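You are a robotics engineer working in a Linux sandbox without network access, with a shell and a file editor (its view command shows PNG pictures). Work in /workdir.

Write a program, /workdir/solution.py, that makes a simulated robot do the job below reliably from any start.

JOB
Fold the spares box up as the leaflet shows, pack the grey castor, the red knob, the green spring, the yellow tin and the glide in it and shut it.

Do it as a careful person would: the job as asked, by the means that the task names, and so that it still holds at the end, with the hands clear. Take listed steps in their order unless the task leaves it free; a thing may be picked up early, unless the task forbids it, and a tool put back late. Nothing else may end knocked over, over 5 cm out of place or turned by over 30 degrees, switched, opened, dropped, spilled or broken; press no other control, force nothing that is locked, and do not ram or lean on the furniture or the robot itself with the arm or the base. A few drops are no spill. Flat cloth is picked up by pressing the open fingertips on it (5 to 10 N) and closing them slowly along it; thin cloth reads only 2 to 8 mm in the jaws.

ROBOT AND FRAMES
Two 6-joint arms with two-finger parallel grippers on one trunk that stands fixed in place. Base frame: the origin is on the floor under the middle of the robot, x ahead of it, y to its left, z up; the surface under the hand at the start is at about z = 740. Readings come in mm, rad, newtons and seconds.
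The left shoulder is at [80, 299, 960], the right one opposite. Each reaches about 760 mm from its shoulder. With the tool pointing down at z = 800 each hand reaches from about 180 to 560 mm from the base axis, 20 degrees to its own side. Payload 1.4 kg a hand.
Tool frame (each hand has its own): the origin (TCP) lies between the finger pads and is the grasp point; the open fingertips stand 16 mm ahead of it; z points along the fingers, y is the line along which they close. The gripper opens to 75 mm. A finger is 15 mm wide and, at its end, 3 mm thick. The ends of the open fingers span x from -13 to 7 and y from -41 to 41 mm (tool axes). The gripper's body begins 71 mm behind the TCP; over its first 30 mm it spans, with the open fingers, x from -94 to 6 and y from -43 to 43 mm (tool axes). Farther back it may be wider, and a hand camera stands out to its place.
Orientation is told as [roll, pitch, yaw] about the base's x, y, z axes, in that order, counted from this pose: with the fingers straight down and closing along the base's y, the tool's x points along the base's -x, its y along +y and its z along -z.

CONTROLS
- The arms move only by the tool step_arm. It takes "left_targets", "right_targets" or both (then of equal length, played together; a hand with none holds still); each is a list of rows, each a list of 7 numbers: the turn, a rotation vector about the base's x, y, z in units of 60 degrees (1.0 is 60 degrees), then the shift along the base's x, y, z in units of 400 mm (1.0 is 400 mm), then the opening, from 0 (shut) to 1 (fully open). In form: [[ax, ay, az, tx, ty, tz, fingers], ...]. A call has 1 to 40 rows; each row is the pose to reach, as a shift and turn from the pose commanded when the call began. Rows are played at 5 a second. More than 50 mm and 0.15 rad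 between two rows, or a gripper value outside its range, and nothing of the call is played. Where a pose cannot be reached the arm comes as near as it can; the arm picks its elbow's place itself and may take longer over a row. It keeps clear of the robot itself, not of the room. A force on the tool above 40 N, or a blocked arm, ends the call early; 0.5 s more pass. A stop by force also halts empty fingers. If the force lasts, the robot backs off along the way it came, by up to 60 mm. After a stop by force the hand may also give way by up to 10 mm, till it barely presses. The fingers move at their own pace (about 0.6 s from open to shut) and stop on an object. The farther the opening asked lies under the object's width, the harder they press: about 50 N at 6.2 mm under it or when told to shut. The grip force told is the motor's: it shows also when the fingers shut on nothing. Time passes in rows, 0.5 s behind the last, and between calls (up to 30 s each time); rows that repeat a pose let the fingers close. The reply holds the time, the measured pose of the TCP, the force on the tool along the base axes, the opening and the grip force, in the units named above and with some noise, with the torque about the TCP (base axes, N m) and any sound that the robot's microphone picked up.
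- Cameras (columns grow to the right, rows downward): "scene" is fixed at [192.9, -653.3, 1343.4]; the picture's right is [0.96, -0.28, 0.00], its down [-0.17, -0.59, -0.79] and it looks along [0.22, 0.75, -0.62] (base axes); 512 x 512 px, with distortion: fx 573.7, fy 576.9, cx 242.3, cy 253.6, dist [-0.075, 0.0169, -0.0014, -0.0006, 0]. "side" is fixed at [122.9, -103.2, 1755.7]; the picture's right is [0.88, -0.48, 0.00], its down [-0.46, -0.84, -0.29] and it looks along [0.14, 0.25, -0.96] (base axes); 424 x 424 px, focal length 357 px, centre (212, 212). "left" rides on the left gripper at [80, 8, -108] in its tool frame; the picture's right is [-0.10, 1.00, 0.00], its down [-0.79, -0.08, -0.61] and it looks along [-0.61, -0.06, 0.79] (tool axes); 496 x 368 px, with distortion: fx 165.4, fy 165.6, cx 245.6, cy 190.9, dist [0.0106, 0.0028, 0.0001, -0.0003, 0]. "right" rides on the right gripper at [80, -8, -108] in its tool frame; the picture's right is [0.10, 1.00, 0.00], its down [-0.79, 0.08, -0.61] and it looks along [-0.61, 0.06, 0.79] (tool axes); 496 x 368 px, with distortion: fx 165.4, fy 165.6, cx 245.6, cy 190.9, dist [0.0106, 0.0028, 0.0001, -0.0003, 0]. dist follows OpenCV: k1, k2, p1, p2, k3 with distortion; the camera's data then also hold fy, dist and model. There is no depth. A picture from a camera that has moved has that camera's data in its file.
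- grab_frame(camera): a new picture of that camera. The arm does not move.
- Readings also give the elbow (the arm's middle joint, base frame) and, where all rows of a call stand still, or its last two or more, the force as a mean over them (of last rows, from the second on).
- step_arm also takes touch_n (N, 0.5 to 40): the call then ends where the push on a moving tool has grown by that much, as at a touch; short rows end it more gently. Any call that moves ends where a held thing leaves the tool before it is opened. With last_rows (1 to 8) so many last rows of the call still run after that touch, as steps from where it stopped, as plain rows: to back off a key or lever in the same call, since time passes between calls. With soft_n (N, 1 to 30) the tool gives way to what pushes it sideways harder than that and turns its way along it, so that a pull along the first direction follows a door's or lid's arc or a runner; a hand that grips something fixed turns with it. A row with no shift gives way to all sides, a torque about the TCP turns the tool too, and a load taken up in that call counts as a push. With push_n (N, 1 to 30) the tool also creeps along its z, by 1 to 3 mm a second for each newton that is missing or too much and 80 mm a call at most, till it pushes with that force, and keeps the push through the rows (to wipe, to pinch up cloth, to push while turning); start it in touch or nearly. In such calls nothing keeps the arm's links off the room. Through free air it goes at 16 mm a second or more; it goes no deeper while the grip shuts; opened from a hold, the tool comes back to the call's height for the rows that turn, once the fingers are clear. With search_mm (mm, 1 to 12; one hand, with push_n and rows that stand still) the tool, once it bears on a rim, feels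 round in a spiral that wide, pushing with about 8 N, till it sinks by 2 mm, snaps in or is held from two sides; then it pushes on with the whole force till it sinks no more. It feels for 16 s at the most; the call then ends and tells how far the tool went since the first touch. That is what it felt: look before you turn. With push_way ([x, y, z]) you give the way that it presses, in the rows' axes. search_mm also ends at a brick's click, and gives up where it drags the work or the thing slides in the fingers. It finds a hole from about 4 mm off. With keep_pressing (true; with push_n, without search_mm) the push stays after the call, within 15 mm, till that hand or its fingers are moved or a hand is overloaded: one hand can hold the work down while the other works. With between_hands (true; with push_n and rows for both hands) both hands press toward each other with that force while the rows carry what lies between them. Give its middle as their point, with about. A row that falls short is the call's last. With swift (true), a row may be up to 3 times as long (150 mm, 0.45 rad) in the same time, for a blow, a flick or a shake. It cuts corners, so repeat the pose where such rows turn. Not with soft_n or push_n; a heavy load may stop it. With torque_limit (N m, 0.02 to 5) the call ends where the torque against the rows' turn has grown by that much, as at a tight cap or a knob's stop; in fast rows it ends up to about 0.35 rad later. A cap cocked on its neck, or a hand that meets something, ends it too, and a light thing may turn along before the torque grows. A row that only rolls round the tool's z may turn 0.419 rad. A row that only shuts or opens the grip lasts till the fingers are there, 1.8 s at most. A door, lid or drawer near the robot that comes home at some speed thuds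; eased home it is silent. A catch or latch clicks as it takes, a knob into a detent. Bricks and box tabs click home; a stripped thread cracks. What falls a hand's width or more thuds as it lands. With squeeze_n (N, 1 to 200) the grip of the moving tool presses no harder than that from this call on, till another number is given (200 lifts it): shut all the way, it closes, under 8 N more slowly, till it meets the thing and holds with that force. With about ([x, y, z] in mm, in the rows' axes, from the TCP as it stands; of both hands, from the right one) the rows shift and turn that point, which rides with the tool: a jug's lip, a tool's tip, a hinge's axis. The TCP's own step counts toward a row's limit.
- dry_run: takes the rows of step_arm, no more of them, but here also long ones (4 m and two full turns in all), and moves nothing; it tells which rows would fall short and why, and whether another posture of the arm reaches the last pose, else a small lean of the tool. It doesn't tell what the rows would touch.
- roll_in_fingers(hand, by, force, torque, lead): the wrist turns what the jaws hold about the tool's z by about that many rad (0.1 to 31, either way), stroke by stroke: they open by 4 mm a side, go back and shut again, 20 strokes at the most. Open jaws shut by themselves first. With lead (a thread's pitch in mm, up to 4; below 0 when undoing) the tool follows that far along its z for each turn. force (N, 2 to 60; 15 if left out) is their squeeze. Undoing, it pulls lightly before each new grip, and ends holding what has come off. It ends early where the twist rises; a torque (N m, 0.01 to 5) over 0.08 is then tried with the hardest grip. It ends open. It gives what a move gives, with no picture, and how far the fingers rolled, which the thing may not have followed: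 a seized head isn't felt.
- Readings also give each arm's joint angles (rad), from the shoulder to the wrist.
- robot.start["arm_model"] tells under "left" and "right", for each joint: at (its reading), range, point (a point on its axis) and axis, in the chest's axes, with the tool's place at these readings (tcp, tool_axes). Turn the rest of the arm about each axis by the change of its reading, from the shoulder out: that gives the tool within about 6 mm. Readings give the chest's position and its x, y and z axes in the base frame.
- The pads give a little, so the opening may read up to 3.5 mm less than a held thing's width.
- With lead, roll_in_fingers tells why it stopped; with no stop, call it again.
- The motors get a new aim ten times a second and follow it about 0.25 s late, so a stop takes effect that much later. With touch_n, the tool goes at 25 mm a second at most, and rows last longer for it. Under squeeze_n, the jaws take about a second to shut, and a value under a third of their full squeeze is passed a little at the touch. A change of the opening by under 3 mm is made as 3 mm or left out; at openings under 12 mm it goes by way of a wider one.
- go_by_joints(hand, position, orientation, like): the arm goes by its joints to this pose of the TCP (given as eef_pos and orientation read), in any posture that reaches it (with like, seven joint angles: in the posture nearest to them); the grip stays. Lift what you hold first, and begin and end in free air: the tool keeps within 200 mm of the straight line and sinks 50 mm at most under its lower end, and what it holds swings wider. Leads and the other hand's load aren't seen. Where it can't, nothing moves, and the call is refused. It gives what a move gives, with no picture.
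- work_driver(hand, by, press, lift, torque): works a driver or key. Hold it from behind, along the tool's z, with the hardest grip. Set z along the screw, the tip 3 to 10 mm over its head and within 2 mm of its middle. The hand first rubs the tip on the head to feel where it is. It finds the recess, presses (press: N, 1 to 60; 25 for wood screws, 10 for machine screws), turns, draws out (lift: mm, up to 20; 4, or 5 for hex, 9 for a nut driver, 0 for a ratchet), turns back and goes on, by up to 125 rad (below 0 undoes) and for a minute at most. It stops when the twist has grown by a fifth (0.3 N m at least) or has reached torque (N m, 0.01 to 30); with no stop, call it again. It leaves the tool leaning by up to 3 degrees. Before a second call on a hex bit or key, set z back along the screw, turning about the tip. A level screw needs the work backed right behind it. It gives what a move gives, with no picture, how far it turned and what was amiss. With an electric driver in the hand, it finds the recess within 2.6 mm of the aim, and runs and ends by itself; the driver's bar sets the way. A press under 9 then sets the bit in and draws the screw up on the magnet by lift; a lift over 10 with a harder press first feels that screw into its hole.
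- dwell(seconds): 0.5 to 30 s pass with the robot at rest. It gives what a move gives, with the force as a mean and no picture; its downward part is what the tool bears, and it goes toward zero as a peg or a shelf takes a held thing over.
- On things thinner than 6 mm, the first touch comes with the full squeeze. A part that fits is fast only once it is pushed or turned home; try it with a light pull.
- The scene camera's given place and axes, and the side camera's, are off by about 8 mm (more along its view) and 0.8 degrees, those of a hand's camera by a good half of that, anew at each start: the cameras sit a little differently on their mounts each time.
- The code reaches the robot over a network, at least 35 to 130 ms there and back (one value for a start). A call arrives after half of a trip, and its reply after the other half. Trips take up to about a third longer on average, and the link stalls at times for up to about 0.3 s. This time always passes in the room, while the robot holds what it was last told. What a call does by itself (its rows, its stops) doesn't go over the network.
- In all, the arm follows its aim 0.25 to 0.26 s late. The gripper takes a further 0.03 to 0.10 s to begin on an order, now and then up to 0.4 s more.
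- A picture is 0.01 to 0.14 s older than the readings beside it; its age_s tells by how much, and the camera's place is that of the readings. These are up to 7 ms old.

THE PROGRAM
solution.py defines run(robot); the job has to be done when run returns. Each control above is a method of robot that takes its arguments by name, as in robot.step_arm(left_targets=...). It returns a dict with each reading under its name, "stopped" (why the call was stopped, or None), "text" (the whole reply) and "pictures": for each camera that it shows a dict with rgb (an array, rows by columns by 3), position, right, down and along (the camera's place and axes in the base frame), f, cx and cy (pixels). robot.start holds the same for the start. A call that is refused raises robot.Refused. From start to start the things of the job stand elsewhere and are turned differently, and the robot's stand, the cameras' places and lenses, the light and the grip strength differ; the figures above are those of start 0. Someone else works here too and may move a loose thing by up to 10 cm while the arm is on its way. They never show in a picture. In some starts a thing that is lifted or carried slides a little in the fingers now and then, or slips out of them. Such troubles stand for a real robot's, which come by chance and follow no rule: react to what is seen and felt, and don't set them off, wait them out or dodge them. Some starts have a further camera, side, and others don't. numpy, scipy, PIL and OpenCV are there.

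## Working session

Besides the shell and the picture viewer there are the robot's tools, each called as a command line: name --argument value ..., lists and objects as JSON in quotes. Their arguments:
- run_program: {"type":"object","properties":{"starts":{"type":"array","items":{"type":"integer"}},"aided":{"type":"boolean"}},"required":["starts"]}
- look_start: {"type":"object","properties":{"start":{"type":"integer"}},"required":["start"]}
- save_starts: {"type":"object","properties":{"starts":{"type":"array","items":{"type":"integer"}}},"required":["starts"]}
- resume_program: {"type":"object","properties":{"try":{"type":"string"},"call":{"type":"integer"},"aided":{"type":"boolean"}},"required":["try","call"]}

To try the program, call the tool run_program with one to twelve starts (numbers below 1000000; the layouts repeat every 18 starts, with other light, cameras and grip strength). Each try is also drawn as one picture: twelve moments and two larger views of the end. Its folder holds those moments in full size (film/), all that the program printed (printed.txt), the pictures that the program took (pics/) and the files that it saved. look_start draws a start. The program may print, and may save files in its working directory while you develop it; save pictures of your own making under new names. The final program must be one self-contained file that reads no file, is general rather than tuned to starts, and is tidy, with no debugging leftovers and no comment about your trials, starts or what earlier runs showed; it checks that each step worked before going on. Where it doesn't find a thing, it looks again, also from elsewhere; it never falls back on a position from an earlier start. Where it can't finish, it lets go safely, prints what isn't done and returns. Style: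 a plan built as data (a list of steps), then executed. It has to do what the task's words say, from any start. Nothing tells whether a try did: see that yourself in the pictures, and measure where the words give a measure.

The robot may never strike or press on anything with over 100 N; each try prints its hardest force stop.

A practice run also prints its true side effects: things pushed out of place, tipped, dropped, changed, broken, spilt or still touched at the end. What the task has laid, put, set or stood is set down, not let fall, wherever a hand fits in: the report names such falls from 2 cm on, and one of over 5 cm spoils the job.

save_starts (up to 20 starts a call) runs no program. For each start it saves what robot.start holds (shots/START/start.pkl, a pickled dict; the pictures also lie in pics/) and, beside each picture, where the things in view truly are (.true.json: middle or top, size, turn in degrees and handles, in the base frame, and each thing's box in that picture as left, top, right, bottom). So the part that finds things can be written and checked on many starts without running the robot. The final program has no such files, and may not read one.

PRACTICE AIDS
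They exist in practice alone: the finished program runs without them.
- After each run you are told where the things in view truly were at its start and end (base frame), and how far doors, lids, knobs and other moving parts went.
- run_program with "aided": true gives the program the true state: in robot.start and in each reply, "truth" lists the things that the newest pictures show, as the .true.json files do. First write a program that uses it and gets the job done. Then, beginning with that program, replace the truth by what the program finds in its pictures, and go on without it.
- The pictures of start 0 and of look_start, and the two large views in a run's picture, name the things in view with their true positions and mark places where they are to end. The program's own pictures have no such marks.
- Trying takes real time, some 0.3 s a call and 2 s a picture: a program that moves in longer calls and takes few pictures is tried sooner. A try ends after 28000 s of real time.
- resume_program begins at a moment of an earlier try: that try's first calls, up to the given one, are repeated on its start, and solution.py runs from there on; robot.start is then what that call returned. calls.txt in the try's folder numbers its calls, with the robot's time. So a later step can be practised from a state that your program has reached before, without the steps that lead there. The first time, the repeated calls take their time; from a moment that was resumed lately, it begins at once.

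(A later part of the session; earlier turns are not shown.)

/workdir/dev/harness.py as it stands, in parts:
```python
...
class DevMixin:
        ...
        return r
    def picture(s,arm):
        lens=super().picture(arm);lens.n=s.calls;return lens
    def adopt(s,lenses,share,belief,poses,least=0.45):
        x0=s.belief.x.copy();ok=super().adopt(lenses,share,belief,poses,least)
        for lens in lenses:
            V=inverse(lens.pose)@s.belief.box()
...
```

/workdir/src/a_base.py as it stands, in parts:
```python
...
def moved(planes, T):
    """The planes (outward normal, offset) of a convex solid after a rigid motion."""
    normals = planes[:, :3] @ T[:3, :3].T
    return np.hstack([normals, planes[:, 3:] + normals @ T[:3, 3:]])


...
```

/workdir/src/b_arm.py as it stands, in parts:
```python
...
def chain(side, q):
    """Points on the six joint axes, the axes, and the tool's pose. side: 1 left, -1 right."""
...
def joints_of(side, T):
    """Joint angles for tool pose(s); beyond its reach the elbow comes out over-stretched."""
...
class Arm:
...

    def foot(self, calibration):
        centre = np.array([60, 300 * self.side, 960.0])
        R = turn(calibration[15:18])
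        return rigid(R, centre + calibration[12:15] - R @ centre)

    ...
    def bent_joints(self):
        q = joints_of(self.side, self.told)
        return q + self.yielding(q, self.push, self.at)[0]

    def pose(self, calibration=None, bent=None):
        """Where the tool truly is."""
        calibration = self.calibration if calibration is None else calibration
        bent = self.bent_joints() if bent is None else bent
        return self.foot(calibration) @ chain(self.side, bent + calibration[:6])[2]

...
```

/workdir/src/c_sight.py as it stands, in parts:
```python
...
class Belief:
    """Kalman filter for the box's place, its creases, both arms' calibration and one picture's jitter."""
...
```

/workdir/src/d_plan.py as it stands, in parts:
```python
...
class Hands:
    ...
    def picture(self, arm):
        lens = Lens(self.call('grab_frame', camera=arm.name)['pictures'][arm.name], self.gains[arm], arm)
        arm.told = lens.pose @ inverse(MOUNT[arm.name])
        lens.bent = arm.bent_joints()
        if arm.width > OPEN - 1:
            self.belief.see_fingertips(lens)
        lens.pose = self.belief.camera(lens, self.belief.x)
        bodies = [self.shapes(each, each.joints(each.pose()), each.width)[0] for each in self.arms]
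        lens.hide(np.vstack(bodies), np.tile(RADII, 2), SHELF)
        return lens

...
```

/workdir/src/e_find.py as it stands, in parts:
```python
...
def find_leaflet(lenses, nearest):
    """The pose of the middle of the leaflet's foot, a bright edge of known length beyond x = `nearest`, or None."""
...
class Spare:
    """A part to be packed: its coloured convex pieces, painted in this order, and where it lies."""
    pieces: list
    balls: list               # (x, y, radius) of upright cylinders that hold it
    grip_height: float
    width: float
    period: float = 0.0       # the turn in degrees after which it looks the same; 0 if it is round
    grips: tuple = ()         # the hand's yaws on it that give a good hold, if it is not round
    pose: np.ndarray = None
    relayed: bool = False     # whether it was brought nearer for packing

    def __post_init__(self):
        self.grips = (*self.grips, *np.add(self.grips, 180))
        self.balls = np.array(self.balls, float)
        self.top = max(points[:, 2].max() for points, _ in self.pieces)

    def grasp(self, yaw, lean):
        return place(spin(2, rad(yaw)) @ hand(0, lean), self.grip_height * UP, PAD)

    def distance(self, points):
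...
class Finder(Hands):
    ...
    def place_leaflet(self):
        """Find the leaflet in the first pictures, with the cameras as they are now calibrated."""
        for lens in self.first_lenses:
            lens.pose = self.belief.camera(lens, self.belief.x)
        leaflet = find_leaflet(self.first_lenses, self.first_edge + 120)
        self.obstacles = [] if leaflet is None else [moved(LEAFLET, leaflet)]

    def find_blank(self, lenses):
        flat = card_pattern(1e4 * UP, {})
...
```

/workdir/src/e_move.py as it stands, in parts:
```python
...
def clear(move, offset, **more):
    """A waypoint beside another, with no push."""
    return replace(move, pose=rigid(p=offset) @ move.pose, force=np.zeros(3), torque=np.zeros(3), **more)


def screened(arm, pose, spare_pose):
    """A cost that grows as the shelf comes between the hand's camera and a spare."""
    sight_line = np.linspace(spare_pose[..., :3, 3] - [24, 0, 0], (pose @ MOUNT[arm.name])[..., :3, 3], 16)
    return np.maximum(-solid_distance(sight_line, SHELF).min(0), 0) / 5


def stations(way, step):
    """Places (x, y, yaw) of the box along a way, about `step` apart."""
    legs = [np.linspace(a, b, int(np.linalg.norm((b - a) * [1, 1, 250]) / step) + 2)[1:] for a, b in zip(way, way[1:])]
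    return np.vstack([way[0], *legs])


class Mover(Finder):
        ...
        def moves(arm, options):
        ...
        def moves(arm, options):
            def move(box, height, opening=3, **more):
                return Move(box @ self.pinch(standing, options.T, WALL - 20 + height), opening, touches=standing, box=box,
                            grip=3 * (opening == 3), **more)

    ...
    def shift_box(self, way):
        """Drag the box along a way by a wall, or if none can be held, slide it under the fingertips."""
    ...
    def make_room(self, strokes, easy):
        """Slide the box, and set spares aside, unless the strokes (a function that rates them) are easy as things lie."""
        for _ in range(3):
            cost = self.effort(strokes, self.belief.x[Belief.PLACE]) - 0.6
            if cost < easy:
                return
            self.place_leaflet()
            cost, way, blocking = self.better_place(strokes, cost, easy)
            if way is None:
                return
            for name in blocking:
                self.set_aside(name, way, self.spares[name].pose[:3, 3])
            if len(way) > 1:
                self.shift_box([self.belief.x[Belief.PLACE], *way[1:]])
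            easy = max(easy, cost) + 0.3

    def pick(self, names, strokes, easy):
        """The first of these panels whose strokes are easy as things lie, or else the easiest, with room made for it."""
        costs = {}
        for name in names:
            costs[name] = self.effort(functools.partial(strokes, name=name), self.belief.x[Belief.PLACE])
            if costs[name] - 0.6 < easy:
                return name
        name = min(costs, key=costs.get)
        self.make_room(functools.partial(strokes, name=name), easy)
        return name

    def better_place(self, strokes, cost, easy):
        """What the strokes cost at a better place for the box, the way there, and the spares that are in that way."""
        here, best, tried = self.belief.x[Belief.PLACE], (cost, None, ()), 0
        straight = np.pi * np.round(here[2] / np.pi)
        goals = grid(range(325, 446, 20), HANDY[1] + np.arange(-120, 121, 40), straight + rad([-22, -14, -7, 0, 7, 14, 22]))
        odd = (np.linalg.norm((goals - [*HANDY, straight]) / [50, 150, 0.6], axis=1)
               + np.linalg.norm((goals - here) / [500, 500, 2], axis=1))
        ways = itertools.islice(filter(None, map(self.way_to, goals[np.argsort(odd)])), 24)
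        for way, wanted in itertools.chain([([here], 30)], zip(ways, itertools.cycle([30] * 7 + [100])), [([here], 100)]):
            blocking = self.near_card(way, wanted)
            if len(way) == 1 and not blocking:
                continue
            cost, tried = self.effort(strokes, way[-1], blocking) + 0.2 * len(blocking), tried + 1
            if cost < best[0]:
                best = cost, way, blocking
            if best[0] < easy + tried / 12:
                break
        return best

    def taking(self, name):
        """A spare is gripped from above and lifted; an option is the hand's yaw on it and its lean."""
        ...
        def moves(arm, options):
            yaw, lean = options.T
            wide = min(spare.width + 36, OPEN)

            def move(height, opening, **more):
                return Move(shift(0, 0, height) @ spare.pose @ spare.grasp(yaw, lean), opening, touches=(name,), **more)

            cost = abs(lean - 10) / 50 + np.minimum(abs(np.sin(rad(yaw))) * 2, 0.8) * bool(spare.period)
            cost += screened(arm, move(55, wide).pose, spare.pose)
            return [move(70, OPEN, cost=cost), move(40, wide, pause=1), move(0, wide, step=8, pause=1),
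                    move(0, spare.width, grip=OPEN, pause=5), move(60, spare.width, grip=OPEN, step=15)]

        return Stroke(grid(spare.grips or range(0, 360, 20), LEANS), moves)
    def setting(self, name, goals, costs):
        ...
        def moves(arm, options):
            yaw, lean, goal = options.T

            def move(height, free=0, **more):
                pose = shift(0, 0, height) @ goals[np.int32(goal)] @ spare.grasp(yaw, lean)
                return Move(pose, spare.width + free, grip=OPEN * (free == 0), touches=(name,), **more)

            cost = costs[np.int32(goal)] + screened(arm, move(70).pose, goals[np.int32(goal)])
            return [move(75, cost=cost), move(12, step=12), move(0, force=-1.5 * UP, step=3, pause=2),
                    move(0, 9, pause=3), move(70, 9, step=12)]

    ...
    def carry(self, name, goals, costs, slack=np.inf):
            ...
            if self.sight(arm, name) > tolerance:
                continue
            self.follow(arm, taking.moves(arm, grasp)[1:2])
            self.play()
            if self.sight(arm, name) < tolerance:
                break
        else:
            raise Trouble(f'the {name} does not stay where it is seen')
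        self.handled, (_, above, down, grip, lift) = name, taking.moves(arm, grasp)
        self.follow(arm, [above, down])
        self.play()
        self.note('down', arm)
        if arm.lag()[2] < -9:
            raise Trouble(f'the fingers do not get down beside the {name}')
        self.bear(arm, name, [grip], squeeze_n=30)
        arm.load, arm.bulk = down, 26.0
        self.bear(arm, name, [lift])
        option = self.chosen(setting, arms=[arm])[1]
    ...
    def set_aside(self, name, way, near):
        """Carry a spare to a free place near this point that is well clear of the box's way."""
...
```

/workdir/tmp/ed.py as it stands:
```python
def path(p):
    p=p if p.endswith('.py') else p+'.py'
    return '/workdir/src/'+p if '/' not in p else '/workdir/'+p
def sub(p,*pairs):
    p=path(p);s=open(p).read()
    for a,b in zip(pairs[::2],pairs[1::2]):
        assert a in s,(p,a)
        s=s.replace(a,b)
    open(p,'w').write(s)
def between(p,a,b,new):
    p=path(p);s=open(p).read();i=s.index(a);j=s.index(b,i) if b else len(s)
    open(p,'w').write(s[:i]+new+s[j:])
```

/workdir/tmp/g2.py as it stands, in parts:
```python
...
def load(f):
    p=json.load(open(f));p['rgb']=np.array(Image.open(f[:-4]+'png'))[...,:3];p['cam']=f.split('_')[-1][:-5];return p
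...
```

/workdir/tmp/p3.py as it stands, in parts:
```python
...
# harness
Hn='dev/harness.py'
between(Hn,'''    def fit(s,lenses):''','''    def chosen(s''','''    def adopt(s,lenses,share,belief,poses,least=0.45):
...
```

```bash
cd /workdir; cat runs/073_start84/log.txt | tail -12; cat runs/073_start84/printed.txt | tail; cat > tmp/i1.py <<'E'
import sys; sys.path.insert(0,'/workdir/dev')
from harness import *
np.set_printoptions(precision=1,suppress=True,linewidth=200)
for run in ('073_start84','073_start76'):
    D=pickle.load(open(f'/workdir/runs/{run}/aim.pkl','rb'))
    for tag,call,name,aim,told,F,Tq,q7,push,stop,heading,n in D:
        side=1 if name=='left' else -1
        q=joints_of(side,told);qa=joints_of(side,aim)
        P,Z,T=chain(side,q)
        J=np.c_[np.cross(Z,T[:3,3]-P)*1e-3,Z]
        tau=J@np.r_[F,Tq]
        est=q-tau/STIFFNESS
        Te=chain(side,est)[2]
        print(tag,call,name,'aim-told',(aim-told)[:3,3],'est-aim',(Te-aim)[:3,3],'dq',(qa-q)*1e3,'est',-tau/STIFFNESS*1e3,stop)
E
python3 tmp/i1.py
```

```text
12   fit True [3, 4, 7, 8, 11, 12] 0.98 d [0.6 5.8 1.1]
24   fit True [15] 0.98 d [0.  0.2 0. ]
24   fit True [16] 0.99 d [ 0.2 -0.   0. ]
24   fit True [19] 0.80 d [ 0.2 -0.1 -0. ]
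24   fit True [20] 0.92 d [-0.6 -0.2 -0. ]
24   fit True [23] 0.97 d [-0.4  0.3 -0. ]
24   fit True [24] 0.99 d [-0.3 -0.3  0. ]
30 !! None ['right hand out of reach, approached as far as the arm can: row 10 (row 10: the arm would meet the other arm; short by 30.0 mm and 0.0 rad)']
31 !! None ['right hand out of reach, approached as far as the arm can: row 1 (row 1: the arm would meet the other arm; short by 30.0 mm and 0.0 rad)']
32 !! None ['right hand out of reach, approached as far as the arm can: row 1 (row 1: the arm would meet the other arm; short by 29.0 mm and 0.0 rad)']
EXC Trouble('a move was cut short: out of reach') ['run:24', 'play:78']
survey 1 left aim-told [0. 0. 0.] est-aim [-1.6  0.7  0.3] dq [-0.3  0.1 -0.1  0.  -0.   1.7] est [-1.7 -0.6  0.4  4.6  4.3 -1.9] None
survey 1 right aim-told [ 0.5 -2.  -0.5] est-aim [-11.1  -0.2  -1. ] dq [-3.8 -4.1  5.2 -7.7  5.  -6.4] est [-2.5  2.5 12.4 30.   8.9 -4.6] None
survey 2 left aim-told [-1.3 -1.7  0.6] est-aim [-9.5  2.3 -1.7] dq [  1.8 -12.4   9.3  -4.6  -7.    2.4] est [-1.   1.6 11.7 31.8  2.3  1.4] None
survey 2 right aim-told [ 0.5 -1.9 -0.5] est-aim [-9.3  0.3 -1.6] dq [-3.4 -4.1  5.2 -7.7  5.  -6. ] est [-1.3  3.8 12.2 22.8  6.7 -5.1] None
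survey 5 left aim-told [-0.   0.1  7.5] est-aim [-2.3 -3.2 -3.2] dq [  1.8  -8.1 -19.3  11.7   5.6   4.6] est [ 6.  -9.4 -5.   6.  -8.2  3.8] None
survey 5 right aim-told [ 0.7 -1.9 -0.4] est-aim [-9.7  1.   0.4] dq [-3.4 -3.4  4.1 -7.3  5.  -6. ] est [-0.3 -1.   8.2 28.5  4.7 -2.6] None
survey 6 left aim-told [-0.1  0.2  7.2] est-aim [-3.1 -0.3 -5.7] dq [  1.6  -9.  -16.9  10.2   5.6   4.4] est [ 1.7 -4.6 -0.5 11.3 -2.   2.9] None
survey 6 right aim-told [ 0.1 -0.   6.6] est-aim [ 0.  -1.3 -2.1] dq [  2.   -6.2 -17.9  10.7   5.    2. ] est [-1.6 -8.8 -5.9  2.6  5.   2.3] None
survey 9 left aim-told [-1.3 -1.1 -2.3] est-aim [11.  -5.6  6.1] dq [ 3.5  1.   8.3 -3.8 -3.1 -4.8] est [  3.4  -5.2 -13.9 -34.7  -3.3  -5.2] None
survey 9 right aim-told [ 0.1 -0.1  6.2] est-aim [ 2.  -0.2 -4.6] dq [  1.6  -4.7 -18.4  11.6   4.6   1.7] est [-1.5 -1.8 -3.1 -5.8  3.2  2.5] None
survey 10 left aim-told [-1.4 -0.9 -2.3] est-aim [11.  -8.1  5.6] dq [ 3.6  1.9  7.3 -2.2 -1.8 -3.7] est [  6.9  -4.4 -13.9 -38.2  -9.   -6.6] None
survey 10 right aim-told [ 1.2  1.  -0.7] est-aim [5.3 3.6 2.6] dq [-0.2  6.5 -6.7  1.3 -4.  -7.5] est [  3.4  -2.4  -8.5 -23.6  -1.   -6.4] None
survey 13 left aim-told [ 0.2 -1.3 -0. ] est-aim [12.2 -3.7  2.7] dq [  2.4  10.1 -12.9  10.7  -1.    3.6] est [ -2.1  -2.9 -14.  -36.3   0.8   5.2] None
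survey 13 right aim-told [ 1.1  0.9 -0.8] est-aim [4.9 4.9 2.5] dq [ 0.2  7.5 -7.4  2.6 -2.8 -7. ] est [  4.7  -2.1  -8.6 -24.1  -6.   -6. ] None
survey 14 left aim-told [ 0.  -1.2 -0. ] est-aim [11.9 -5.4  4. ] dq [  2.4   9.3 -11.7  10.4  -1.    3.5] est [  0.4  -5.9 -15.1 -35.4  -4.6   4.7] None
survey 14 right aim-told [-1.2  2.9 -1.7] est-aim [16.   4.1  4.5] dq [ 5.8  3.   3.2 -5.3 -5.1  9.6] est [ -1.2  -3.  -16.2 -45.7  -0.8   8.1] None
survey 17 left aim-told [-0.7 -1.5  1.2] est-aim [-14.2  11.3  -2.7] dq [ 6.1 -8.1  4.6 -3.9  1.3  2.2] est [-1.4  2.7 17.4 47.   4.9  2.3] None
survey 17 right aim-told [-1.3  2.8 -1.8] est-aim [11.4  2.2  4.5] dq [ 6.5  3.4  3.1 -4.7 -3.3 10.3] est [ -0.6  -4.  -12.2 -29.8  -1.9   4.3] None
survey 18 left aim-told [-0.6 -1.5  1.1] est-aim [-8.4  3.6 -1.6] dq [ 5.9 -7.7  4.4 -4.1  1.3  2. ] est [ 4.2 -0.2  8.2 24.6 -8.3  3.3] None
survey 18 right aim-told [-0.2  0.6  2.1] est-aim [-12.3  -7.3  -3.3] dq [  3.1 -11.5   5.   -2.1  -0.1  -8.1] est [ 0.7  2.2 14.  37.7 -1.8  1.7] None
survey 21 left aim-told [1.4 1.4 1.9] est-aim [-15.9   5.2  -7.8] dq [ -1.8 -11.4   6.   -6.1   8.9   5.6] est [ 0.1  2.5 16.  38.5  0.4 -4.8] None
survey 21 right aim-told [-0.1  0.6  2.1] est-aim [-9.5 -5.  -3. ] dq [  3.  -11.2   4.6  -2.   -0.1  -8.3] est [ 2.2  1.5 10.2 28.1 -2.4  0.4] None
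survey 22 left aim-told [1.4 1.3 1.9] est-aim [-15.    3.9  -7.8] dq [ -1.5 -11.3   5.8  -6.    9.    5.9] est [ 1.5  4.1 14.9 34.2 -2.4 -3.6] None
survey 22 right aim-told [ 0.6 -1.9  1.3] est-aim [-9.3 -6.5 -4.9] dq [ -2.8 -10.9   8.4  -6.1   8.3   8.1] est [-5.   0.2 10.8 28.7 14.3 -5.5] None
tour 25 left aim-told [2.1 0.6 0.9] est-aim [11.7 -4.6  2.5] dq [ -3.8  10.9 -16.    9.9  -2.1  -4. ] est [  2.5  -5.  -16.3 -37.2  -8.7   3.5] None
tour 25 right aim-told [ 0.4  0.4 -0.4] est-aim [8.3 1.  1.8] dq [-0.5  7.3 -6.2  4.7 -2.5  0.8] est [ -0.1  -1.7  -9.5 -24.3  -1.5  -1.4] None
tour 26 left aim-told [-1.4 -1.3 -2.1] est-aim [20.4 -3.8  7.4] dq [ 3.8  6.1 -0.   2.1 -2.5 -4.8] est [ -0.9  -6.8 -20.1 -53.9   3.5  -5.6] None
tour 26 right aim-told [ 0.6  0.3 -1. ] est-aim [13.1  8.4  5.3] dq [  1.4  10.8 -12.    9.2  -0.3 -11.6] est [  6.2  -6.6 -16.7 -41.7  -9.3  -4. ] None
tour 27 left aim-told [-3.2 -0.   1. ] est-aim [-14.9  -3.7  -3.5] dq [ -2.  -11.    7.5   6.    2.2   2.9] est [-0.3  4.  19.1 49.2  2.7 -5.1] None
tour 27 right aim-told [-2.8  0.3  1. ] est-aim [-8.9 -0.  -3. ] dq [ -1.  -12.2   8.7   3.7   1.9   6.1] est [-2.9  3.  12.1 29.6  8.9 -5.1] None
tour 28 left aim-told [-0.3 -1.6 -0.5] est-aim [3.8 0.4 0.6] dq [ 3.7  2.5 -0.5  0.6 -3.9 -0.7] est [  1.    0.5  -3.3 -10.9  -2.6   0.5] None
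tour 28 right aim-told [-0.2  0.6 -0.9] est-aim [12.1  2.3  5. ] dq [ 1.8  4.3 -0.8  0.2 -2.2 -6.1] est [  1.7  -7.4 -16.3 -29.2  -4.2  -2.7] None
hold0 29 left aim-told [-10.2   5.9 -31.5] est-aim [ 1.4 -3.5  2.3] dq [  1.6  67.3  24.  -49.9  10.5   6.6] est [  5.2  63.   19.7 -50.8   3.5   7.2] None
hold0 29 right aim-told [-0.2  0.5 -1. ] est-aim [10.   3.4  2.6] dq [ 1.5  4.3 -0.4 -0.2 -2.2 -6.4] est [  3.3  -1.8 -11.  -28.7  -8.4   0.9] None
hold0 30 left aim-told [-10.2   5.9 -31.5] est-aim [ 5.8 -4.5  5.8] dq [  2.8  66.4  25.1 -51.2  13.1   5.9] est [  2.7  55.1  15.  -54.2   3.3   3.8] None
hold0 30 right aim-told [ 0.8  1.5 -3.6] est-aim [17.3 17.5 12.7] dq [  1.7  20.3 -21.2   9.2   1.1   2.2] est [  2.6 -10.8 -24.7 -71.3  -9.7  17.4] None
hold0 31 left aim-told [-10.2   5.9 -31.5] est-aim [ 1.5 -0.4  2.1] dq [  2.8  66.4  25.1 -51.2  13.1   5.9] est [  0.9  63.5  20.5 -47.2   9.3   2.8] None
hold0 31 right aim-told [ 0.8  1.4 -3.6] est-aim [12.7 17.  10.8] dq [  1.6  20.  -20.7   8.9   1.1   2.1] est [  6.5  -7.9 -20.8 -61.5 -14.3  15.3] None
hold0 32 left aim-told [-10.2   5.9 -31.5] est-aim [ 5.7 -2.1  3.3] dq [  2.8  66.4  25.1 -51.2  13.1   5.9] est [ -0.7  60.5  16.4 -56.5   7.8   4.3] None
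hold0 32 right aim-told [ 0.8  1.4 -3.6] est-aim [14.9 14.8 11.8] dq [  1.6  20.  -20.8   9.    1.1   2.1] est [  2.3 -10.4 -21.7 -60.3  -7.2  13.3] None
survey 1 left aim-told [1.5 1.1 2.8] est-aim [-4.1  0.4 -1.2] dq [ -7.1  -6.6  -6.5   1.3  -7.  -12.7] est [-2.1 -3.7 -1.2 12.4  5.3 -2.7] None
survey 1 right aim-told [0.  0.1 0. ] est-aim [ 1.1 -1.2 -0.4] dq [ 0.8  0.6 -0.7  0.5  0.9  0.8] est [-2.1  0.6  0.4 -2.1  5.9  1.5] None
survey 2 left aim-told [1.4 1.1 2.5] est-aim [-2.8 -1.2 -1. ] dq [ -7.1  -6.8  -5.    0.1  -7.  -12.7] est [ 0.  -3.3 -1.9  8.1 -1.5 -3.9] None
survey 2 right aim-told [ 1.8 -1.   3.8] est-aim [ 1.6 -0.8 -2.3] dq [ -2.3  -6.  -11.1   5.4   2.   -2.9] est [-2.4 -3.  -5.6 -7.7  6.3 -3. ] None
survey 5 left aim-told [0.4 1.5 6.7] est-aim [-1.8 -3.2 -3.4] dq [ -0.8 -11.  -12.    5.5   8.    1.1] est [ 3.4 -7.  -4.   4.2 -3.8  3.8] None
survey 5 right aim-told [ 1.6 -0.9  3.7] est-aim [ 1.   1.5 -1.3] dq [-1.9 -6.7 -9.9  5.   2.  -2.5] est [ 0.4 -5.1 -6.7 -2.8 -2.3  1.9] None
survey 6 left aim-told [0.4 1.6 6.5] est-aim [ 0.1 -4.  -1.2] dq [ -1.2  -9.3 -13.6   7.3   7.7   0.8] est [  3.1 -10.   -7.7  -2.2  -4.5   7.7] None
survey 6 right aim-told [-1.5 -1.7  5.5] est-aim [-2.1  2.9 -4.6] dq [ -1.3 -14.3  -2.9   5.5   3.9  -1.1] est [ 3.4 -3.3  0.4 11.3 -5.7  3.4] None
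survey 9 left aim-told [ 0.4 -3.1 -0.4] est-aim [ 7.6 -1.5  2.7] dq [ 6.5  7.5 -9.1  2.8 -2.6 -2.8] est [  1.7  -2.6 -10.2 -27.7  -0.8  -7.7] None
survey 9 right aim-told [-1.5 -1.8  5.3] est-aim [-1.7 -0.3 -3.6] dq [ -1.6 -13.6  -3.    5.9   3.7  -1.4] est [-1.5 -5.3 -0.4 13.8  3.1  1.8] None
survey 10 left aim-told [ 0.3 -3.  -0.5] est-aim [ 7.  -0.9  3.2] dq [ 6.4  6.9 -7.9  2.2 -2.6 -2.9] est [  0.8  -3.7 -10.  -24.2  -1.1  -7.5] None
survey 10 right aim-told [-0.1  1.7  0.8] est-aim [11.1  4.9  2.5] dq [  4.1   9.1 -15.3  13.3  -1.9  -5.1] est [  2.9  -3.7 -13.9 -38.8  -1.3  -8.1] None
survey 13 left aim-told [-0.2 -2.  -2.5] est-aim [ 9.8 -5.3  6.8] dq [ 3.5  7.5 -0.1 -4.6 -3.   7.2] est [  2.5  -7.3 -14.3 -28.6  -8.2   7.5] None
survey 13 right aim-told [-0.2  1.5  0.7] est-aim [9.5 5.2 3.1] dq [  3.8   8.3 -13.8  12.6  -1.9  -5.5] est [  3.5  -5.6 -13.2 -33.6  -4.6  -5.8] None
survey 14 left aim-told [-0.3 -1.8 -2.6] est-aim [13.5 -6.8  6.1] dq [ 3.1  7.   1.2 -5.3 -3.   6.9] est [  1.9  -4.6 -16.3 -42.8  -7.5   7.1] None
survey 14 right aim-told [-0.1  1.7 -1.1] est-aim [15.2  8.4  6. ] dq [ 4.1 10.2 -9.1  6.3  0.2  6.5] est [  1.2  -8.5 -20.7 -45.8 -12.   13.5] None
survey 17 left aim-told [ 0.1 -1.9  1.8] est-aim [-12.3   7.3  -4.3] dq [  6.6 -10.4   4.2  -5.4   0.9  -4.4] est [ 1.7  5.4 14.6 31.7 -6.4  1.5] None
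survey 17 right aim-told [-0.2  1.6 -1.2] est-aim [10.6  1.1  5.1] dq [  3.6  11.6 -10.3   7.9  -0.6   6. ] est [ -4.2  -8.3 -13.5 -24.4   3.7   4.7] None
survey 18 left aim-told [ 0.2 -1.9  1.8] est-aim [-12.1   6.5  -2.9] dq [ 5.7 -9.7  3.3 -4.7 -0.1 -3.3] est [ 2.4  1.7 12.2 34.  -7.8  2.7] None
survey 18 right aim-told [-0.7  1.4  1.8] est-aim [-13.3  -5.7  -2.1] dq [  4.3 -13.6   8.7  -6.5  -3.   -5.5] est [  3.8   1.3  13.5  39.7 -11.5   5.5] None
survey 21 left aim-told [1.6 1.9 2.4] est-aim [-7.7  3.5 -4.7] dq [ -4.5 -10.6   3.   -2.1   7.    4.2] est [-3.2 -0.4  7.1 20.7  8.  -1.9] None
survey 21 right aim-told [-0.6  1.4  1.8] est-aim [-13.7  -8.6  -4.3] dq [  4.2 -13.3   8.2  -6.4  -3.   -5.6] est [ 0.1  7.2 17.7 37.7 -3.7  3.1] None
survey 22 left aim-told [1.6 1.7 2.4] est-aim [-7.6  3.  -4.3] dq [ -3.8 -10.3   2.7  -2.    7.2   4.9] est [-2.3 -1.3  6.6 20.2  6.1 -3.2] None
survey 22 right aim-told [ 0.2 -1.8  1.8] est-aim [-11.   -6.1  -5.3] dq [-2.6 -9.4  3.5  1.5  6.3  1.6] est [-3.8  0.5 11.7 34.  10.  -6.8] None
tour 25 left aim-told [ 3.3 -0.5  0.2] est-aim [ 9.1 -0.5  2.2] dq [ -1.5  17.5 -21.1   9.4  -3.2  -2.3] est [ -1.2  -3.6 -13.7 -33.8   1.7  -2. ] None
tour 25 right aim-told [ 0.7 -0.2  0.8] est-aim [ 9.8 -2.   1.7] dq [-2.1  3.1 -6.9  5.2 -3.  -4.2] est [ -4.6  -5.4 -12.8 -25.2  11.7  -7. ] None
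tour 26 left aim-told [ 0.6 -2.1 -2.6] est-aim [26.8 -7.3 11.5] dq [  3.9  14.1 -11.1   4.7  -4.   -8.1] est [  1.2 -11.9 -30.2 -78.1   0.9  -9.8] None
tour 26 right aim-told [-0.4  1.9 -2.3] est-aim [13.   5.2  5.4] dq [ 5.5  5.9  0.2 -2.6  0.3 -1.8] est [  4.6  -5.9 -14.8 -38.5  -6.9  -3.2] None
tour 27 left aim-told [-2.9  2.   0.4] est-aim [-7.  -3.5 -2.2] dq [ -7.4 -11.8  10.2  -0.1   5.1   1.4] est [-0.7  3.  11.2 25.4  2.6 -1.4] None
tour 27 right aim-told [-2.9  0.5  1.1] est-aim [-7.5  0.3 -2.6] dq [ -0.9 -11.1   8.2   5.1   1.2   7.8] est [-1.4  3.4 11.2 26.8  5.8 -4.8] None
tour 28 left aim-told [ 0.4 -2.1 -0.6] est-aim [11.6 -1.2  3.5] dq [ 5.6  5.6 -4.   0.7 -4.7 -6.4] est [  1.4  -4.8 -14.5 -32.2  -6.3   1.6] None
tour 28 right aim-told [1.3 2.  0.6] est-aim [11.7  2.4  1.8] dq [  5.2  11.9 -15.8  11.3  -3.4  -4.1] est [  2.8  -4.7 -15.6 -35.6  -9.7   3.9] None
hold0 29 left aim-told [-11.5   5.9 -32.9] est-aim [-0.2 -3.   2.5] dq [  3.4  67.   30.3 -55.4   9.    0.7] est [  5.8  65.3  22.6 -45.7  -0.5   7.4] None
hold0 29 right aim-told [1.2 1.9 0.5] est-aim [8.7 3.2 1.5] dq [  4.6  11.5 -15.   10.8  -3.5  -2.7] est [  5.4  -4.1 -12.3 -27.6 -12.5   2. ] None
hold0 30 left aim-told [-11.5   5.9 -32.9] est-aim [0.9 1.1 2.3] dq [  3.7  65.3  33.2 -58.3   9.9   1.1] est [ -0.7  65.2  23.6 -43.6   8.1   2.9] None
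hold0 30 right aim-told [-0.4  1.2 -3.1] est-aim [13.7 11.1  8.6] dq [ 2.4 12.7 -9.7  3.4 -0.7  2.8] est [  0.3  -8.6 -17.5 -49.2  -6.1  12.2] None
hold0 31 left aim-told [-11.5   5.9 -32.9] est-aim [ 1.7 -2.7  3.8] dq [  3.7  65.3  33.2 -58.3   9.9   1.1] est [  3.8  62.4  20.6 -46.2   1.4   6.7] None
hold0 31 right aim-told [-0.4  1.2 -3.1] est-aim [16.2  8.9  6.7] dq [ 2.4 12.7 -9.7  3.4 -0.7  2.8] est [ -4.   -5.3 -16.7 -54.1   1.7  10.1] None
hold0 32 left aim-told [-11.5   5.9 -32.9] est-aim [-0.7 -0.4  2. ] dq [  3.7  65.3  33.2 -58.3   9.9   1.1] est [  2.4  66.3  24.  -42.2   3.8   4.6] None
hold0 32 right aim-told [-0.5  1.1 -3.1] est-aim [15.5 10.1  9.9] dq [ 2.3 12.  -8.4  2.8 -0.7  2.7] est [ -2.  -11.2 -18.9 -49.3  -1.7   8.3] None
```

```bash
cd /workdir; cat > tmp/i2.py <<'E'
import sys; sys.path.insert(0,'/workdir/dev')
from harness import *
np.set_printoptions(precision=1,suppress=True,linewidth=200)
R=[]
for run in ('073_start84','073_start76'):
    D=pickle.load(open(f'/workdir/runs/{run}/aim.pkl','rb'))
    for tag,call,name,aim,told,F,Tq,q7,push,stop,heading,n in D:
        if push.any(): continue
        side=1 if name=='left' else -1
        q=joints_of(side,told)
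        Te=chain(side,q+DRAG*heading)[2]
        R.append([*gap(told,aim),*gap(Te,aim),*(Te-aim)[:3,3]])
R=np.array(R)*[1,1e3,1,1e3,1,1,1]
print(np.percentile(R,[0,10,50,90,100],axis=0))
E
python3 tmp/i2.py; head -c 1500 runs/072_start84/calls.txt; grep -n -E "TROUBLE|CRASH|FAILED|!!" runs/072_start84/log.txt | cut -c1-250
```

```text
[[ 0.   1.   0.   1.  -2.9 -1.9 -2.5]
 [ 1.2  5.7  0.6  2.1 -1.2 -1.1 -1.6]
 [ 2.7 10.3  1.4  4.7 -0.5  0.  -0.4]
 [ 5.8 16.5  2.4  7.6  0.6  1.1  0.8]
 [ 7.5 19.6  3.1  9.3  1.7  2.1  1.3]]
1 1.9 s step_arm
2 4.2 s step_arm
3 4.2 s grab_frame
4 4.4 s grab_frame
5 7.8 s step_arm
6 11.1 s step_arm
7 11.2 s grab_frame
8 11.4 s grab_frame
9 15.9 s step_arm
10 20.5 s step_arm
11 20.6 s grab_frame
12 20.7 s grab_frame
13 27.9 s step_arm
14 31.8 s step_arm
15 31.9 s grab_frame
16 32.0 s grab_frame
17 35.5 s step_arm
18 39.0 s step_arm
19 39.0 s grab_frame
20 39.2 s grab_frame
21 42.0 s step_arm
22 44.9 s step_arm
23 45.0 s grab_frame
24 45.1 s grab_frame
25 65.8 s step_arm
26 70.7 s step_arm
27 70.8 s grab_frame
28 73.8 s step_arm
29 76.2 s step_arm
30 80.5 s step_arm
31 81.7 s step_arm
32 86.4 s step_arm
33 86.5 s grab_frame
34 89.8 s step_arm
35 94.4 s step_arm
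36 94.5 s grab_frame
37 95.5 s grab_frame
38 95.6 s grab_frame
39 101.1 s step_arm
40 101.2 s grab_frame
41 104.0 s step_arm
42 105.1 s step_arm
43 108.6 s step_arm
44 108.7 s grab_frame
45 111.3 s step_arm
46 112.9 s step_arm
47 113.0 s grab_frame
48 114.0 s step_arm
49 115.2 s step_arm
50 116.5 s step_arm
51 117.5 s step_arm
52 118.4 s step_arm
53 119.2 s step_arm
54 119.3 s grab_frame
55 119.4 s grab_frame
56 122.0 s step_arm
57 123.2 s step_arm
58 124.7 s step_arm
59 125.7 s step_arm
60 126.5 s step_arm
61 127.3 s step_arm
62 128.2 s step_arm
63 129.2 s step_arm
64 130.2 s step_arm
65 131.2 s step_arm
66 132.1 s step_arm
67 132.9 s step_arm
68 133.7 s step_arm
69 133.8 s grab_frame
70 133.9 s grab_frame
71 137.1 s step_arm
72 138.9 s step_arm
73 142.3 s step_arm
74 145.8 s step_arm
75 145.9 s grab_frame
7669:88 !! stopped in row 1 (left hand): the held thing left the tool; the commanded pose is now the  ('left', array([ 0,  0, -1]), [0.02, 1.0, 0.0, 1.14, 1.0, 1.66, 1.76])
153:186 !! stopped in row 9 (right hand): the force on the tool passed its limit at 40 N (the reading ('right', array([ 1, -1,  0]), [0.35, 0.75, 0.0, 1.97, 0.18, 1.08, 1.39])
154:186 TROUBLE a move was cut short: stopped in row 9 (right hand): the force on the  ['turn_ears_in:82', 'turn_ear:87', 'turn_ear:230', 'play:78']
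224:303 !! stopped in row 4 (right hand): the held thing left the tool; the commanded pose is now the ('left', array([0, 0, 0]), [0.42, 0.86, 0.0, 1.7, 0.39, 1.04, 1.2]) ('right', array([ 0,  1, -1]), [0.49, 0.84, 0.0, 1.54, 0.76, 1.59, 0.59])
230:322 !! None ['heard: click, click']
243:337 !! stopped in row 12 (left hand): the force on the tool passed its limit at 56 N (the reading ('left', array([-6,  1,  4]), [0.19, 1.09, 0.0, 1.29, 1.55, 1.47, 1.58])
244:337 TROUBLE a move was cut short: stopped in row 12 (left hand): the force on the  ['stand_up:52', 'crack:76', 'play:78']
256:369 !! stopped in row 12 (left hand): the force on the tool passed its limit at 40 N (the reading ('left', array([0, 0, 3]), [0.4, 0.57, 0.0, 2.58, -0.92, 1.84, -1.34])
257:369 TROUBLE a move was cut short: stopped in row 12 (left hand): the force on the  ['stand_up:52', 'crack:76', 'play:78']
268:389 !! stopped in row 7 (left hand): the force on the tool passed its limit at 45 N (the readings ('left', array([-1,  0,  2]), [0.08, 0.49, 0.0, 2.3, -0.12, 1.53, 1.59])
269:389 TROUBLE a move was cut short: stopped in row 7 (left hand): the force on the t ['stand_up:52', 'crack:76', 'play:78']
271:397 !! None ["left hand out of reach, approached as far as the arm can: row 19 (row 19: the arm would meet the robot's body; short by 9.0 mm and 0.122 rad)"]
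298:432 TROUBLE no hand can carry the yellow tin there ['stand_up:46', 'pick:61', 'pick:233', 'make_room:58', 'make_room:220']
337:484 TROUBLE no hand can carry the yellow tin there ['stand_up:46', 'pick:61', 'pick:233', 'make_room:58', 'make_room:220']
345:498 TROUBLE no hand can carry the yellow tin there ['stand_up:46', 'pick:61', 'pick:233', 'make_room:58', 'make_room:220']
353:512 TROUBLE no hand can carry the yellow tin there ['stand_up:46', 'pick:61', 'pick:233', 'make_room:58', 'make_room:220']
361:526 TROUBLE no hand can carry the yellow tin there ['stand_up:46', 'pick:61', 'pick:233', 'make_room:58', 'make_room:220']
369:541 TROUBLE no hand can carry the yellow tin there ['stand_up:46', 'pick:61', 'pick:233', 'make_room:58', 'make_room:220']
375:557 FAILED
441:646 !! stopped in row 3 (right hand): the held thing left the tool; the commanded pose is now the ('left', array([0, 0, 0]), [-0.39, 0.04, 0.0, 1.97, 1.1, 1.63, -0.14]) ('right', array([0, 0, 1]), [-0.37, 0.26, 0.0, 2.56, 0.34, 1.69, 1.57])
443:647 TROUBLE the grey castor is not in the fingers ['put_in:132', 'pack:413', 'carry:344', 'bear:366', 'check_load:89']
520:731 TROUBLE the yellow tin is not where it was ['put_in:132', 'pack:413', 'carry:330', 'sight:73', 'sight:320']
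551:778 !! stopped in row 3 (left hand): the held thing left the tool; the commanded pose is now the  ('left', array([0, 0, 0]), [-0.07, 0.9, 0.0, 1.34, 0.53, 1.54, -0.07])
681:966 FAILED
```

```bash
cd /workdir/tmp; cat g3.py | head -40; cat h3_0.txt h3_1.txt; grep -l "not where it was" ../runs/06[78]*/log.txt ../runs/072*/log.txt; grep -h "not where it was" ../runs/06[78]*/log.txt ../runs/072*/log.txt | cut -c1-150 | sort | uniq -c | sort -rn | head -40
```

```text
import sys;sys.path.insert(0,'/workdir/tmp')
from pic import *
from g2 import load
np.set_printoptions(precision=3,suppress=True,linewidth=200)
L={0:(341,47,-12),1:(343,-37,25),2:(325,-40,-9),3:(379,-30,-9),4:(380,-38,2),5:(323,-19,-24),6:(499,-163,-2),7:(409,-158,-7),8:(444,-48,-14),9:(378,-168,4),10:(323,-126,-28),11:(344,61,-9),12:(434,-121,-15),13:(447,-7,-8),14:(268,21,-162),15:(410,18,-3),16:(466,-51,-11),17:(384,-124,17)}
class Replay(Dev):
    echo='only';quiet=True
    def call(s,control,**k): return {'pictures':{k['camera']:picture(s.run,s.queue.pop(0))}}
    def adopt(s,lenses,share,*a,**k): s.shares.append(round(share,2));return Job.adopt(s,lenses,share,*a,**k)
    def views(s,views):
        out=[]
        for k in range(len(views)):
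            ps=[picture(s.run,c) for c in s.queue[:2]]
            for p in ps:
                arm=[a for a in s.arms if a.name==p['cam']][0];arm.told=Lens(p,1,arm).pose@inverse(MOUNT[arm.name]);arm.width=75
            for p in ps: out.append(s.picture([a for a in s.arms if a.name==p['cam']][0]))
        return out
def replay(run):
    d=glob.glob(f'/workdir/runs/{run}*')[0]
    F=Fake();F.start['pictures']={n:load(d+f'/pics/000_{n}.json') for n in ('left','right')}
    J=Replay(F);J.run=run;J.shares=[];J.queue=[int(l.split()[0]) for l in open(d+'/calls.txt') if 'grab_frame' in l][:40];return J
if __name__=='__main__':
  for d in sorted(glob.glob('/workdir/runs/068_*'))+[f'/workdir/runs/067_start{n}' for n in (37,38,42,43,45,49,52)]:
    run=d.split('/')[-1];n=int(d.split('start')[1])%18
    J=replay(run);J.seek=lambda *a:0
    J.survey();x=J.belief.x
    print(n,np.round(x[:2]-L[n][:2]),J.shares,*[I(np.r_[a.calibration[:6]*1000,a.calibration[12:15]]) for a in J.arms],flush=True)
067_start36 (6, 1, 3, 0) (12, 1, 3, 0)
067_start38 (6, -3, 4, 0) (12, 0, 13, 0)
067_start41 (6, 1, -5, 1) (12, 1, -5, 0)
067_start43 (6, 1, 0, 0) (12, 1, 4, 0)
067_start46 (6, 1, 1, 1) (12, 1, 1, 1)
067_start50 (6, -1, -1, 1) (12, 3, -17, 0)
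068_start54 (6, 1, 3, 0) (12, 1, 3, 0)
068_start57 (6, -1, 10, -1) (12, -1, 10, -1)
068_start59 (6, 1, -5, 1) (12, 1, -5, 0)
068_start64 (6, 1, 1, 0) (12, 1, 1, 1)
068_start66 (6, 0, -10, 0) (12, 0, -10, 0)
068_start69 (6, 4, -3, 0) (12, 0, -3, 0)
072_start72 (6, 1, 3, 0) (12, 1, 3, 0)
072_start76 (6, 1, -2, 0) (12, 1, -2, 0)
072_start78 (6, 1, 0, 0) (12, -3, 0, 0)
072_start80 (6, 1, 1, -1) (12, 0, -3, -1)
072_start84 (6, 0, -10, 0) (12, -1, -6, 0)
072_start86 (6, -1, 7, 0) (12, 3, -5, 0)
067_start37 (6, 1, 1, 0) (12, 0, -3, 0)
067_start39 (6, 0, 14, -1) (12, -1, 10, -1)
067_start42 (6, 1, 0, 0) ValueError('matmul: Input operand 1 does not have enough dim
067_start45 (6, 1, -4, 0) (12, 1, -4, 1)
067_start49 (6, 3, -6, 0) (12, -1, 2, -1)
067_start52 (6, 2, -4, 0) (12, 2, -4, 0)
068_start55 (6, 0, -3, 0) (12, 0, -7, 0)
068_start58 (6, 1, -2, 0) (12, 1, -2, 0)
068_start62 (6, 1, 1, -1) (12, 1, 1, -1)
068_start65 (6, 0, 5, 1) (12, 0, 5, 0)
068_start68 (6, -1, 3, 1) (12, 3, -5, 0)
068_start71 (6, -1, 1, 0) (12, -1, 1, 0)
072_start74 (6, 0, 13, 0) (12, 1, 5, 0)
072_start77 (6, 1, -5, 1) (12, 1, -5, 0)
072_start79 (6, 1, 0, 0) (12, 1, 4, 0)
072_start83 (6, 0, 5, 1) (12, 0, 5, 1)
072_start85 (6, 0, 14, 0) (12, -1, 2, -1)
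072_start87 (6, 0, -7, 0) IndexError('list index out of range')
../runs/067_start36/log.txt
../runs/067_start38/log.txt
../runs/067_start39/log.txt
../runs/067_start50/log.txt
../runs/068_start54/log.txt
../runs/068_start57/log.txt
../runs/068_start58/log.txt
../runs/068_start59/log.txt
../runs/068_start64/log.txt
../runs/068_start65/log.txt
../runs/068_start66/log.txt
../runs/068_start69/log.txt
../runs/072_start77/log.txt
../runs/072_start84/log.txt
      1 978 TROUBLE the box is not where it was ['close_up:131', 'shut_lid:138', 'begin:91', 'look:137']
      1 899 TROUBLE the glide is not where it was ['put_in:123', 'pack:405', 'carry:322', 'sight:73', 'sight:312']
      1 888 TROUBLE the box is not where it was ['close_up:134', 'press_top:332', 'begin:91', 'look:137']
      1 888 TROUBLE the box is not where it was ['close_up:125', 'shut_lid:117', 'begin:77', 'look:137']
      1 870 TROUBLE the glide is not where it was ['put_in:123', 'pack:405', 'carry:322', 'sight:73', 'sight:312']
      1 859 TROUBLE the box is not where it was ['close_up:134', 'press_top:332', 'begin:91', 'look:137']
      1 856 TROUBLE the box is not where it was ['close_up:125', 'shut_lid:117', 'begin:77', 'look:137']
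      1 852 TROUBLE the box is not where it was ['close_up:134', 'press_top:332', 'begin:91', 'look:137']
      1 849 TROUBLE the grey castor is not where it was ['put_in:119', 'pack:404', 'carry:321', 'sight:73', 'sight:311']
      1 841 TROUBLE the glide is not where it was ['put_in:123', 'pack:405', 'carry:322', 'sight:73', 'sight:312']
      1 828 TROUBLE the box is not where it was ['close_up:125', 'shut_lid:117', 'begin:77', 'look:137']
      1 823 TROUBLE the box is not where it was ['close_up:134', 'press_top:332', 'begin:91', 'look:137']
      1 813 TROUBLE the grey castor is not where it was ['put_in:119', 'pack:404', 'carry:321', 'sight:73', 'sight:311']
      1 812 TROUBLE the glide is not where it was ['put_in:123', 'pack:405', 'carry:322', 'sight:73', 'sight:312']
      1 808 TROUBLE the yellow tin is not where it was ['put_in:132', 'pack:413', 'carry:330', 'sight:73', 'sight:320']
      1 807 TROUBLE the yellow tin is not where it was ['put_in:123', 'pack:405', 'carry:322', 'sight:73', 'sight:312']
      1 794 TROUBLE the box is not where it was ['close_up:134', 'press_top:332', 'begin:91', 'look:137']
      1 784 TROUBLE the grey castor is not where it was ['put_in:119', 'pack:411', 'set_aside:67', 'set_aside:376', 'carry:321']
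      1 783 TROUBLE the glide is not where it was ['put_in:123', 'pack:405', 'carry:322', 'sight:73', 'sight:312']
      1 779 TROUBLE the yellow tin is not where it was ['put_in:132', 'pack:413', 'carry:330', 'sight:73', 'sight:320']
      1 778 TROUBLE the yellow tin is not where it was ['put_in:123', 'pack:405', 'carry:322', 'sight:73', 'sight:312']
      1 765 TROUBLE the box is not where it was ['close_up:134', 'press_top:332', 'begin:91', 'look:137']
      1 754 TROUBLE the glide is not where it was ['put_in:123', 'pack:405', 'carry:322', 'sight:73', 'sight:312']
      1 750 TROUBLE the yellow tin is not where it was ['put_in:132', 'pack:413', 'carry:330', 'sight:73', 'sight:320']
      1 749 TROUBLE the yellow tin is not where it was ['put_in:123', 'pack:405', 'carry:322', 'sight:73', 'sight:312']
      1 731 TROUBLE the yellow tin is not where it was ['put_in:132', 'pack:413', 'carry:330', 'sight:73', 'sight:320']
      1 725 TROUBLE the glide is not where it was ['put_in:123', 'pack:405', 'carry:322', 'sight:73', 'sight:312']
      1 721 TROUBLE the yellow tin is not where it was ['put_in:132', 'pack:413', 'carry:330', 'sight:73', 'sight:320']
      1 720 TROUBLE the yellow tin is not where it was ['put_in:123', 'pack:405', 'carry:322', 'sight:73', 'sight:312']
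      1 692 TROUBLE the yellow tin is not where it was ['put_in:132', 'pack:413', 'carry:330', 'sight:73', 'sight:320']
      1 691 TROUBLE the yellow tin is not where it was ['put_in:123', 'pack:405', 'carry:322', 'sight:73', 'sight:312']
      1 673 TROUBLE the grey castor is not where it was ['put_in:123', 'pack:405', 'carry:322', 'sight:73', 'sight:312']
      1 663 TROUBLE the yellow tin is not where it was ['put_in:132', 'pack:413', 'carry:330', 'sight:73', 'sight:320']
      1 662 TROUBLE the yellow tin is not where it was ['put_in:123', 'pack:405', 'carry:322', 'sight:73', 'sight:312']
      1 634 TROUBLE the yellow tin is not where it was ['put_in:132', 'pack:420', 'set_aside:67', 'set_aside:385', 'carry:330']
      1 633 TROUBLE the yellow tin is not where it was ['put_in:123', 'pack:412', 'set_aside:67', 'set_aside:377', 'carry:322']
      1 58 TROUBLE the yellow tin is not where it was ['stand_up:37', 'pick:61', 'pick:227', 'make_room:58', 'make_room:214']
      1 577 TROUBLE the grey castor is not where it was ['put_in:123', 'pack:405', 'carry:322', 'sight:73', 'sight:312']
      1 532 TROUBLE the grey castor is not where it was ['put_in:119', 'pack:404', 'carry:321', 'sight:73', 'sight:311']
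      1 47 TROUBLE the box is not where it was ['stand_up:43', 'crack:62', 'begin:91', 'look:137']
```

```bash
cd /workdir/tmp; cp -r ../src /tmp/src_bak7; cat > j1.py <<'E'
from ed import *
sub('e_find','''        leaflet = find_leaflet(self.first_lenses, self.first_edge + 120)
        self.obstacles = [] if leaflet is None else [moved(LEAFLET, leaflet)]
''','''        leaflet = find_leaflet(self.first_lenses, self.first_edge + 120)
        if leaflet is not None:
            self.obstacles = [moved(LEAFLET, leaflet)]
''','''    relayed: bool = False     # whether it was brought nearer for packing
''','''    relayed: bool = False     # whether it was brought nearer for packing
    stuck: bool = False       # whether no way was found to set it aside
''')
sub('b_arm','''    def foot(self, calibration):''','''    def settle(self):
        """In free air the readings tell where the robot's aim is, which a stop may have left elsewhere."""
        aim = chain(self.side, joints_of(self.side, self.told) + DRAG * self.heading)[2]
        if not self.push.any() and self.load is None and np.max(np.divide(gap(aim, self.aim), (5, 0.02))) > 1:
            self.aim = aim

    def foot(self, calibration):''')
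sub('d_plan','''        lens.bent = arm.bent_joints()
''','''        arm.settle()
        lens.bent = arm.bent_joints()
''')
between('e_move','def screened(','def stations(','''def past_shelf(arm, pose, spare_pose):
    """How much farther out a hand has to stand for its camera to see a spare past the shelf."""
    eye, near = (pose @ MOUNT[arm.name])[..., :3, 3], spare_pose[..., 0, 3] - 24
    edge, top = SHELF[0, 3] + 8, SHELF[3, 3]
    return np.maximum(edge - (near - edge) * (eye[..., 2] - top) / (top - TABLE) - eye[..., 0], 0)


''')
sub('e_move','''            cost += screened(arm, move(55, wide).pose, spare.pose)
            return [move(70, OPEN, cost=cost), move(40, wide, pause=1), move(0, wide, step=8, pause=1),
                    move(0, spare.width, grip=OPEN, pause=5), move(60, spare.width, grip=OPEN, step=15)]
''','''            out = past_shelf(arm, move(55, wide).pose, spare.pose)
            return [clear(move(70, OPEN), vec(out, 0, 0), cost=cost + out / 40), clear(move(40, wide), vec(out, 0, 0), pause=1),
                    move(40, wide, step=15), move(0, wide, step=8, pause=1),
                    move(0, spare.width, grip=OPEN, pause=5), move(60, spare.width, grip=OPEN, step=15)]
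''','''screened(arm, move(70).pose, goals[np.int32(goal)])''','''past_shelf(arm, move(70).pose, goals[np.int32(goal)]) / 20''',
'''        self.handled, (_, above, down, grip, lift) = name, taking.moves(arm, grasp)
''','''        self.handled, (*_, above, down, grip, lift) = name, taking.moves(arm, grasp)
''','''            for name in blocking:
                self.set_aside(name, way, self.spares[name].pose[:3, 3])
            if len(way) > 1:
                self.shift_box([self.belief.x[Belief.PLACE], *way[1:]])
''','''            if all(self.clear_away(name, way) for name in blocking) and len(way) > 1:
                self.shift_box([self.belief.x[Belief.PLACE], *way[1:]])
''','''    def pick(self, names, strokes, easy):''','''    def clear_away(self, name, way):
        """Take a spare out of the box's way; says whether a hand could."""
        try:
            self.set_aside(name, way, self.spares[name].pose[:3, 3])
        except NoRoom:
            if self.handled:
                raise
            self.spares[name].stuck = True
        return not self.spares[name].stuck

    def pick(self, names, strokes, easy):''','''            if len(way) == 1 and not blocking:
''','''            if len(way) == 1 and not blocking or any(self.spares[name].stuck for name in blocking):
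''')
sub('dev/harness','''    def picture(s,arm):
        lens=super().picture(arm);lens.n=s.calls;return lens
''','''    def picture(s,arm):
        aim=arm.aim;lens=super().picture(arm);lens.n=s.calls
        if arm.aim is not aim: s.log('  settle',arm.name,I((arm.aim-aim)[:3,3]),'%.3f'%gap(aim,arm.aim)[1])
        return lens
''')
E
python3 j1.py; cat offpack.py | head -60
```

```text
import sys; sys.path.insert(0,'/workdir/tmp')
from offall import *
FINAL={**dict.fromkeys(SIDES+EARS+FRONT,90),**dict.fromkeys(WINGS,96),'flap':50,'back':44,'lid':6}
def ready(i,box):
    J=O(Fake());J.world=W[i];J.quiet=True;J.survey();J.belief.expect_folds(FINAL,1);J.belief.x[:3]=[box[0],box[1],rad(box[2])];J.first_edge=200
    for n in J.near_card([J.belief.x[:3]]*2): J.spares[n].pose=shift(0,np.sign(J.spares[n].pose[1,3]-box[1])*90,0)@J.spares[n].pose
    J.quiet=False;return J
if __name__=='__main__':
  for i,box in ((0,(405,-15,7)),(2,(405,-55,0)),(3,(405,-15,14)),(5,(425,-15,-7))):
    J=ready(i,box)
    for st in PLAN[8:13]:
        n=st.arguments[0];t=time.time();print(n,I(J.spares[n].pose[:2,3]))
        try: J.put_in(*st.arguments)
        except Trouble as e: print('X',e)
        T=inverse(J.belief.box())@J.spares[n].pose;print('   ->',I(T[:2,3]),round(yaw_of(T)),'%.1fs'%(time.time()-t))
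```

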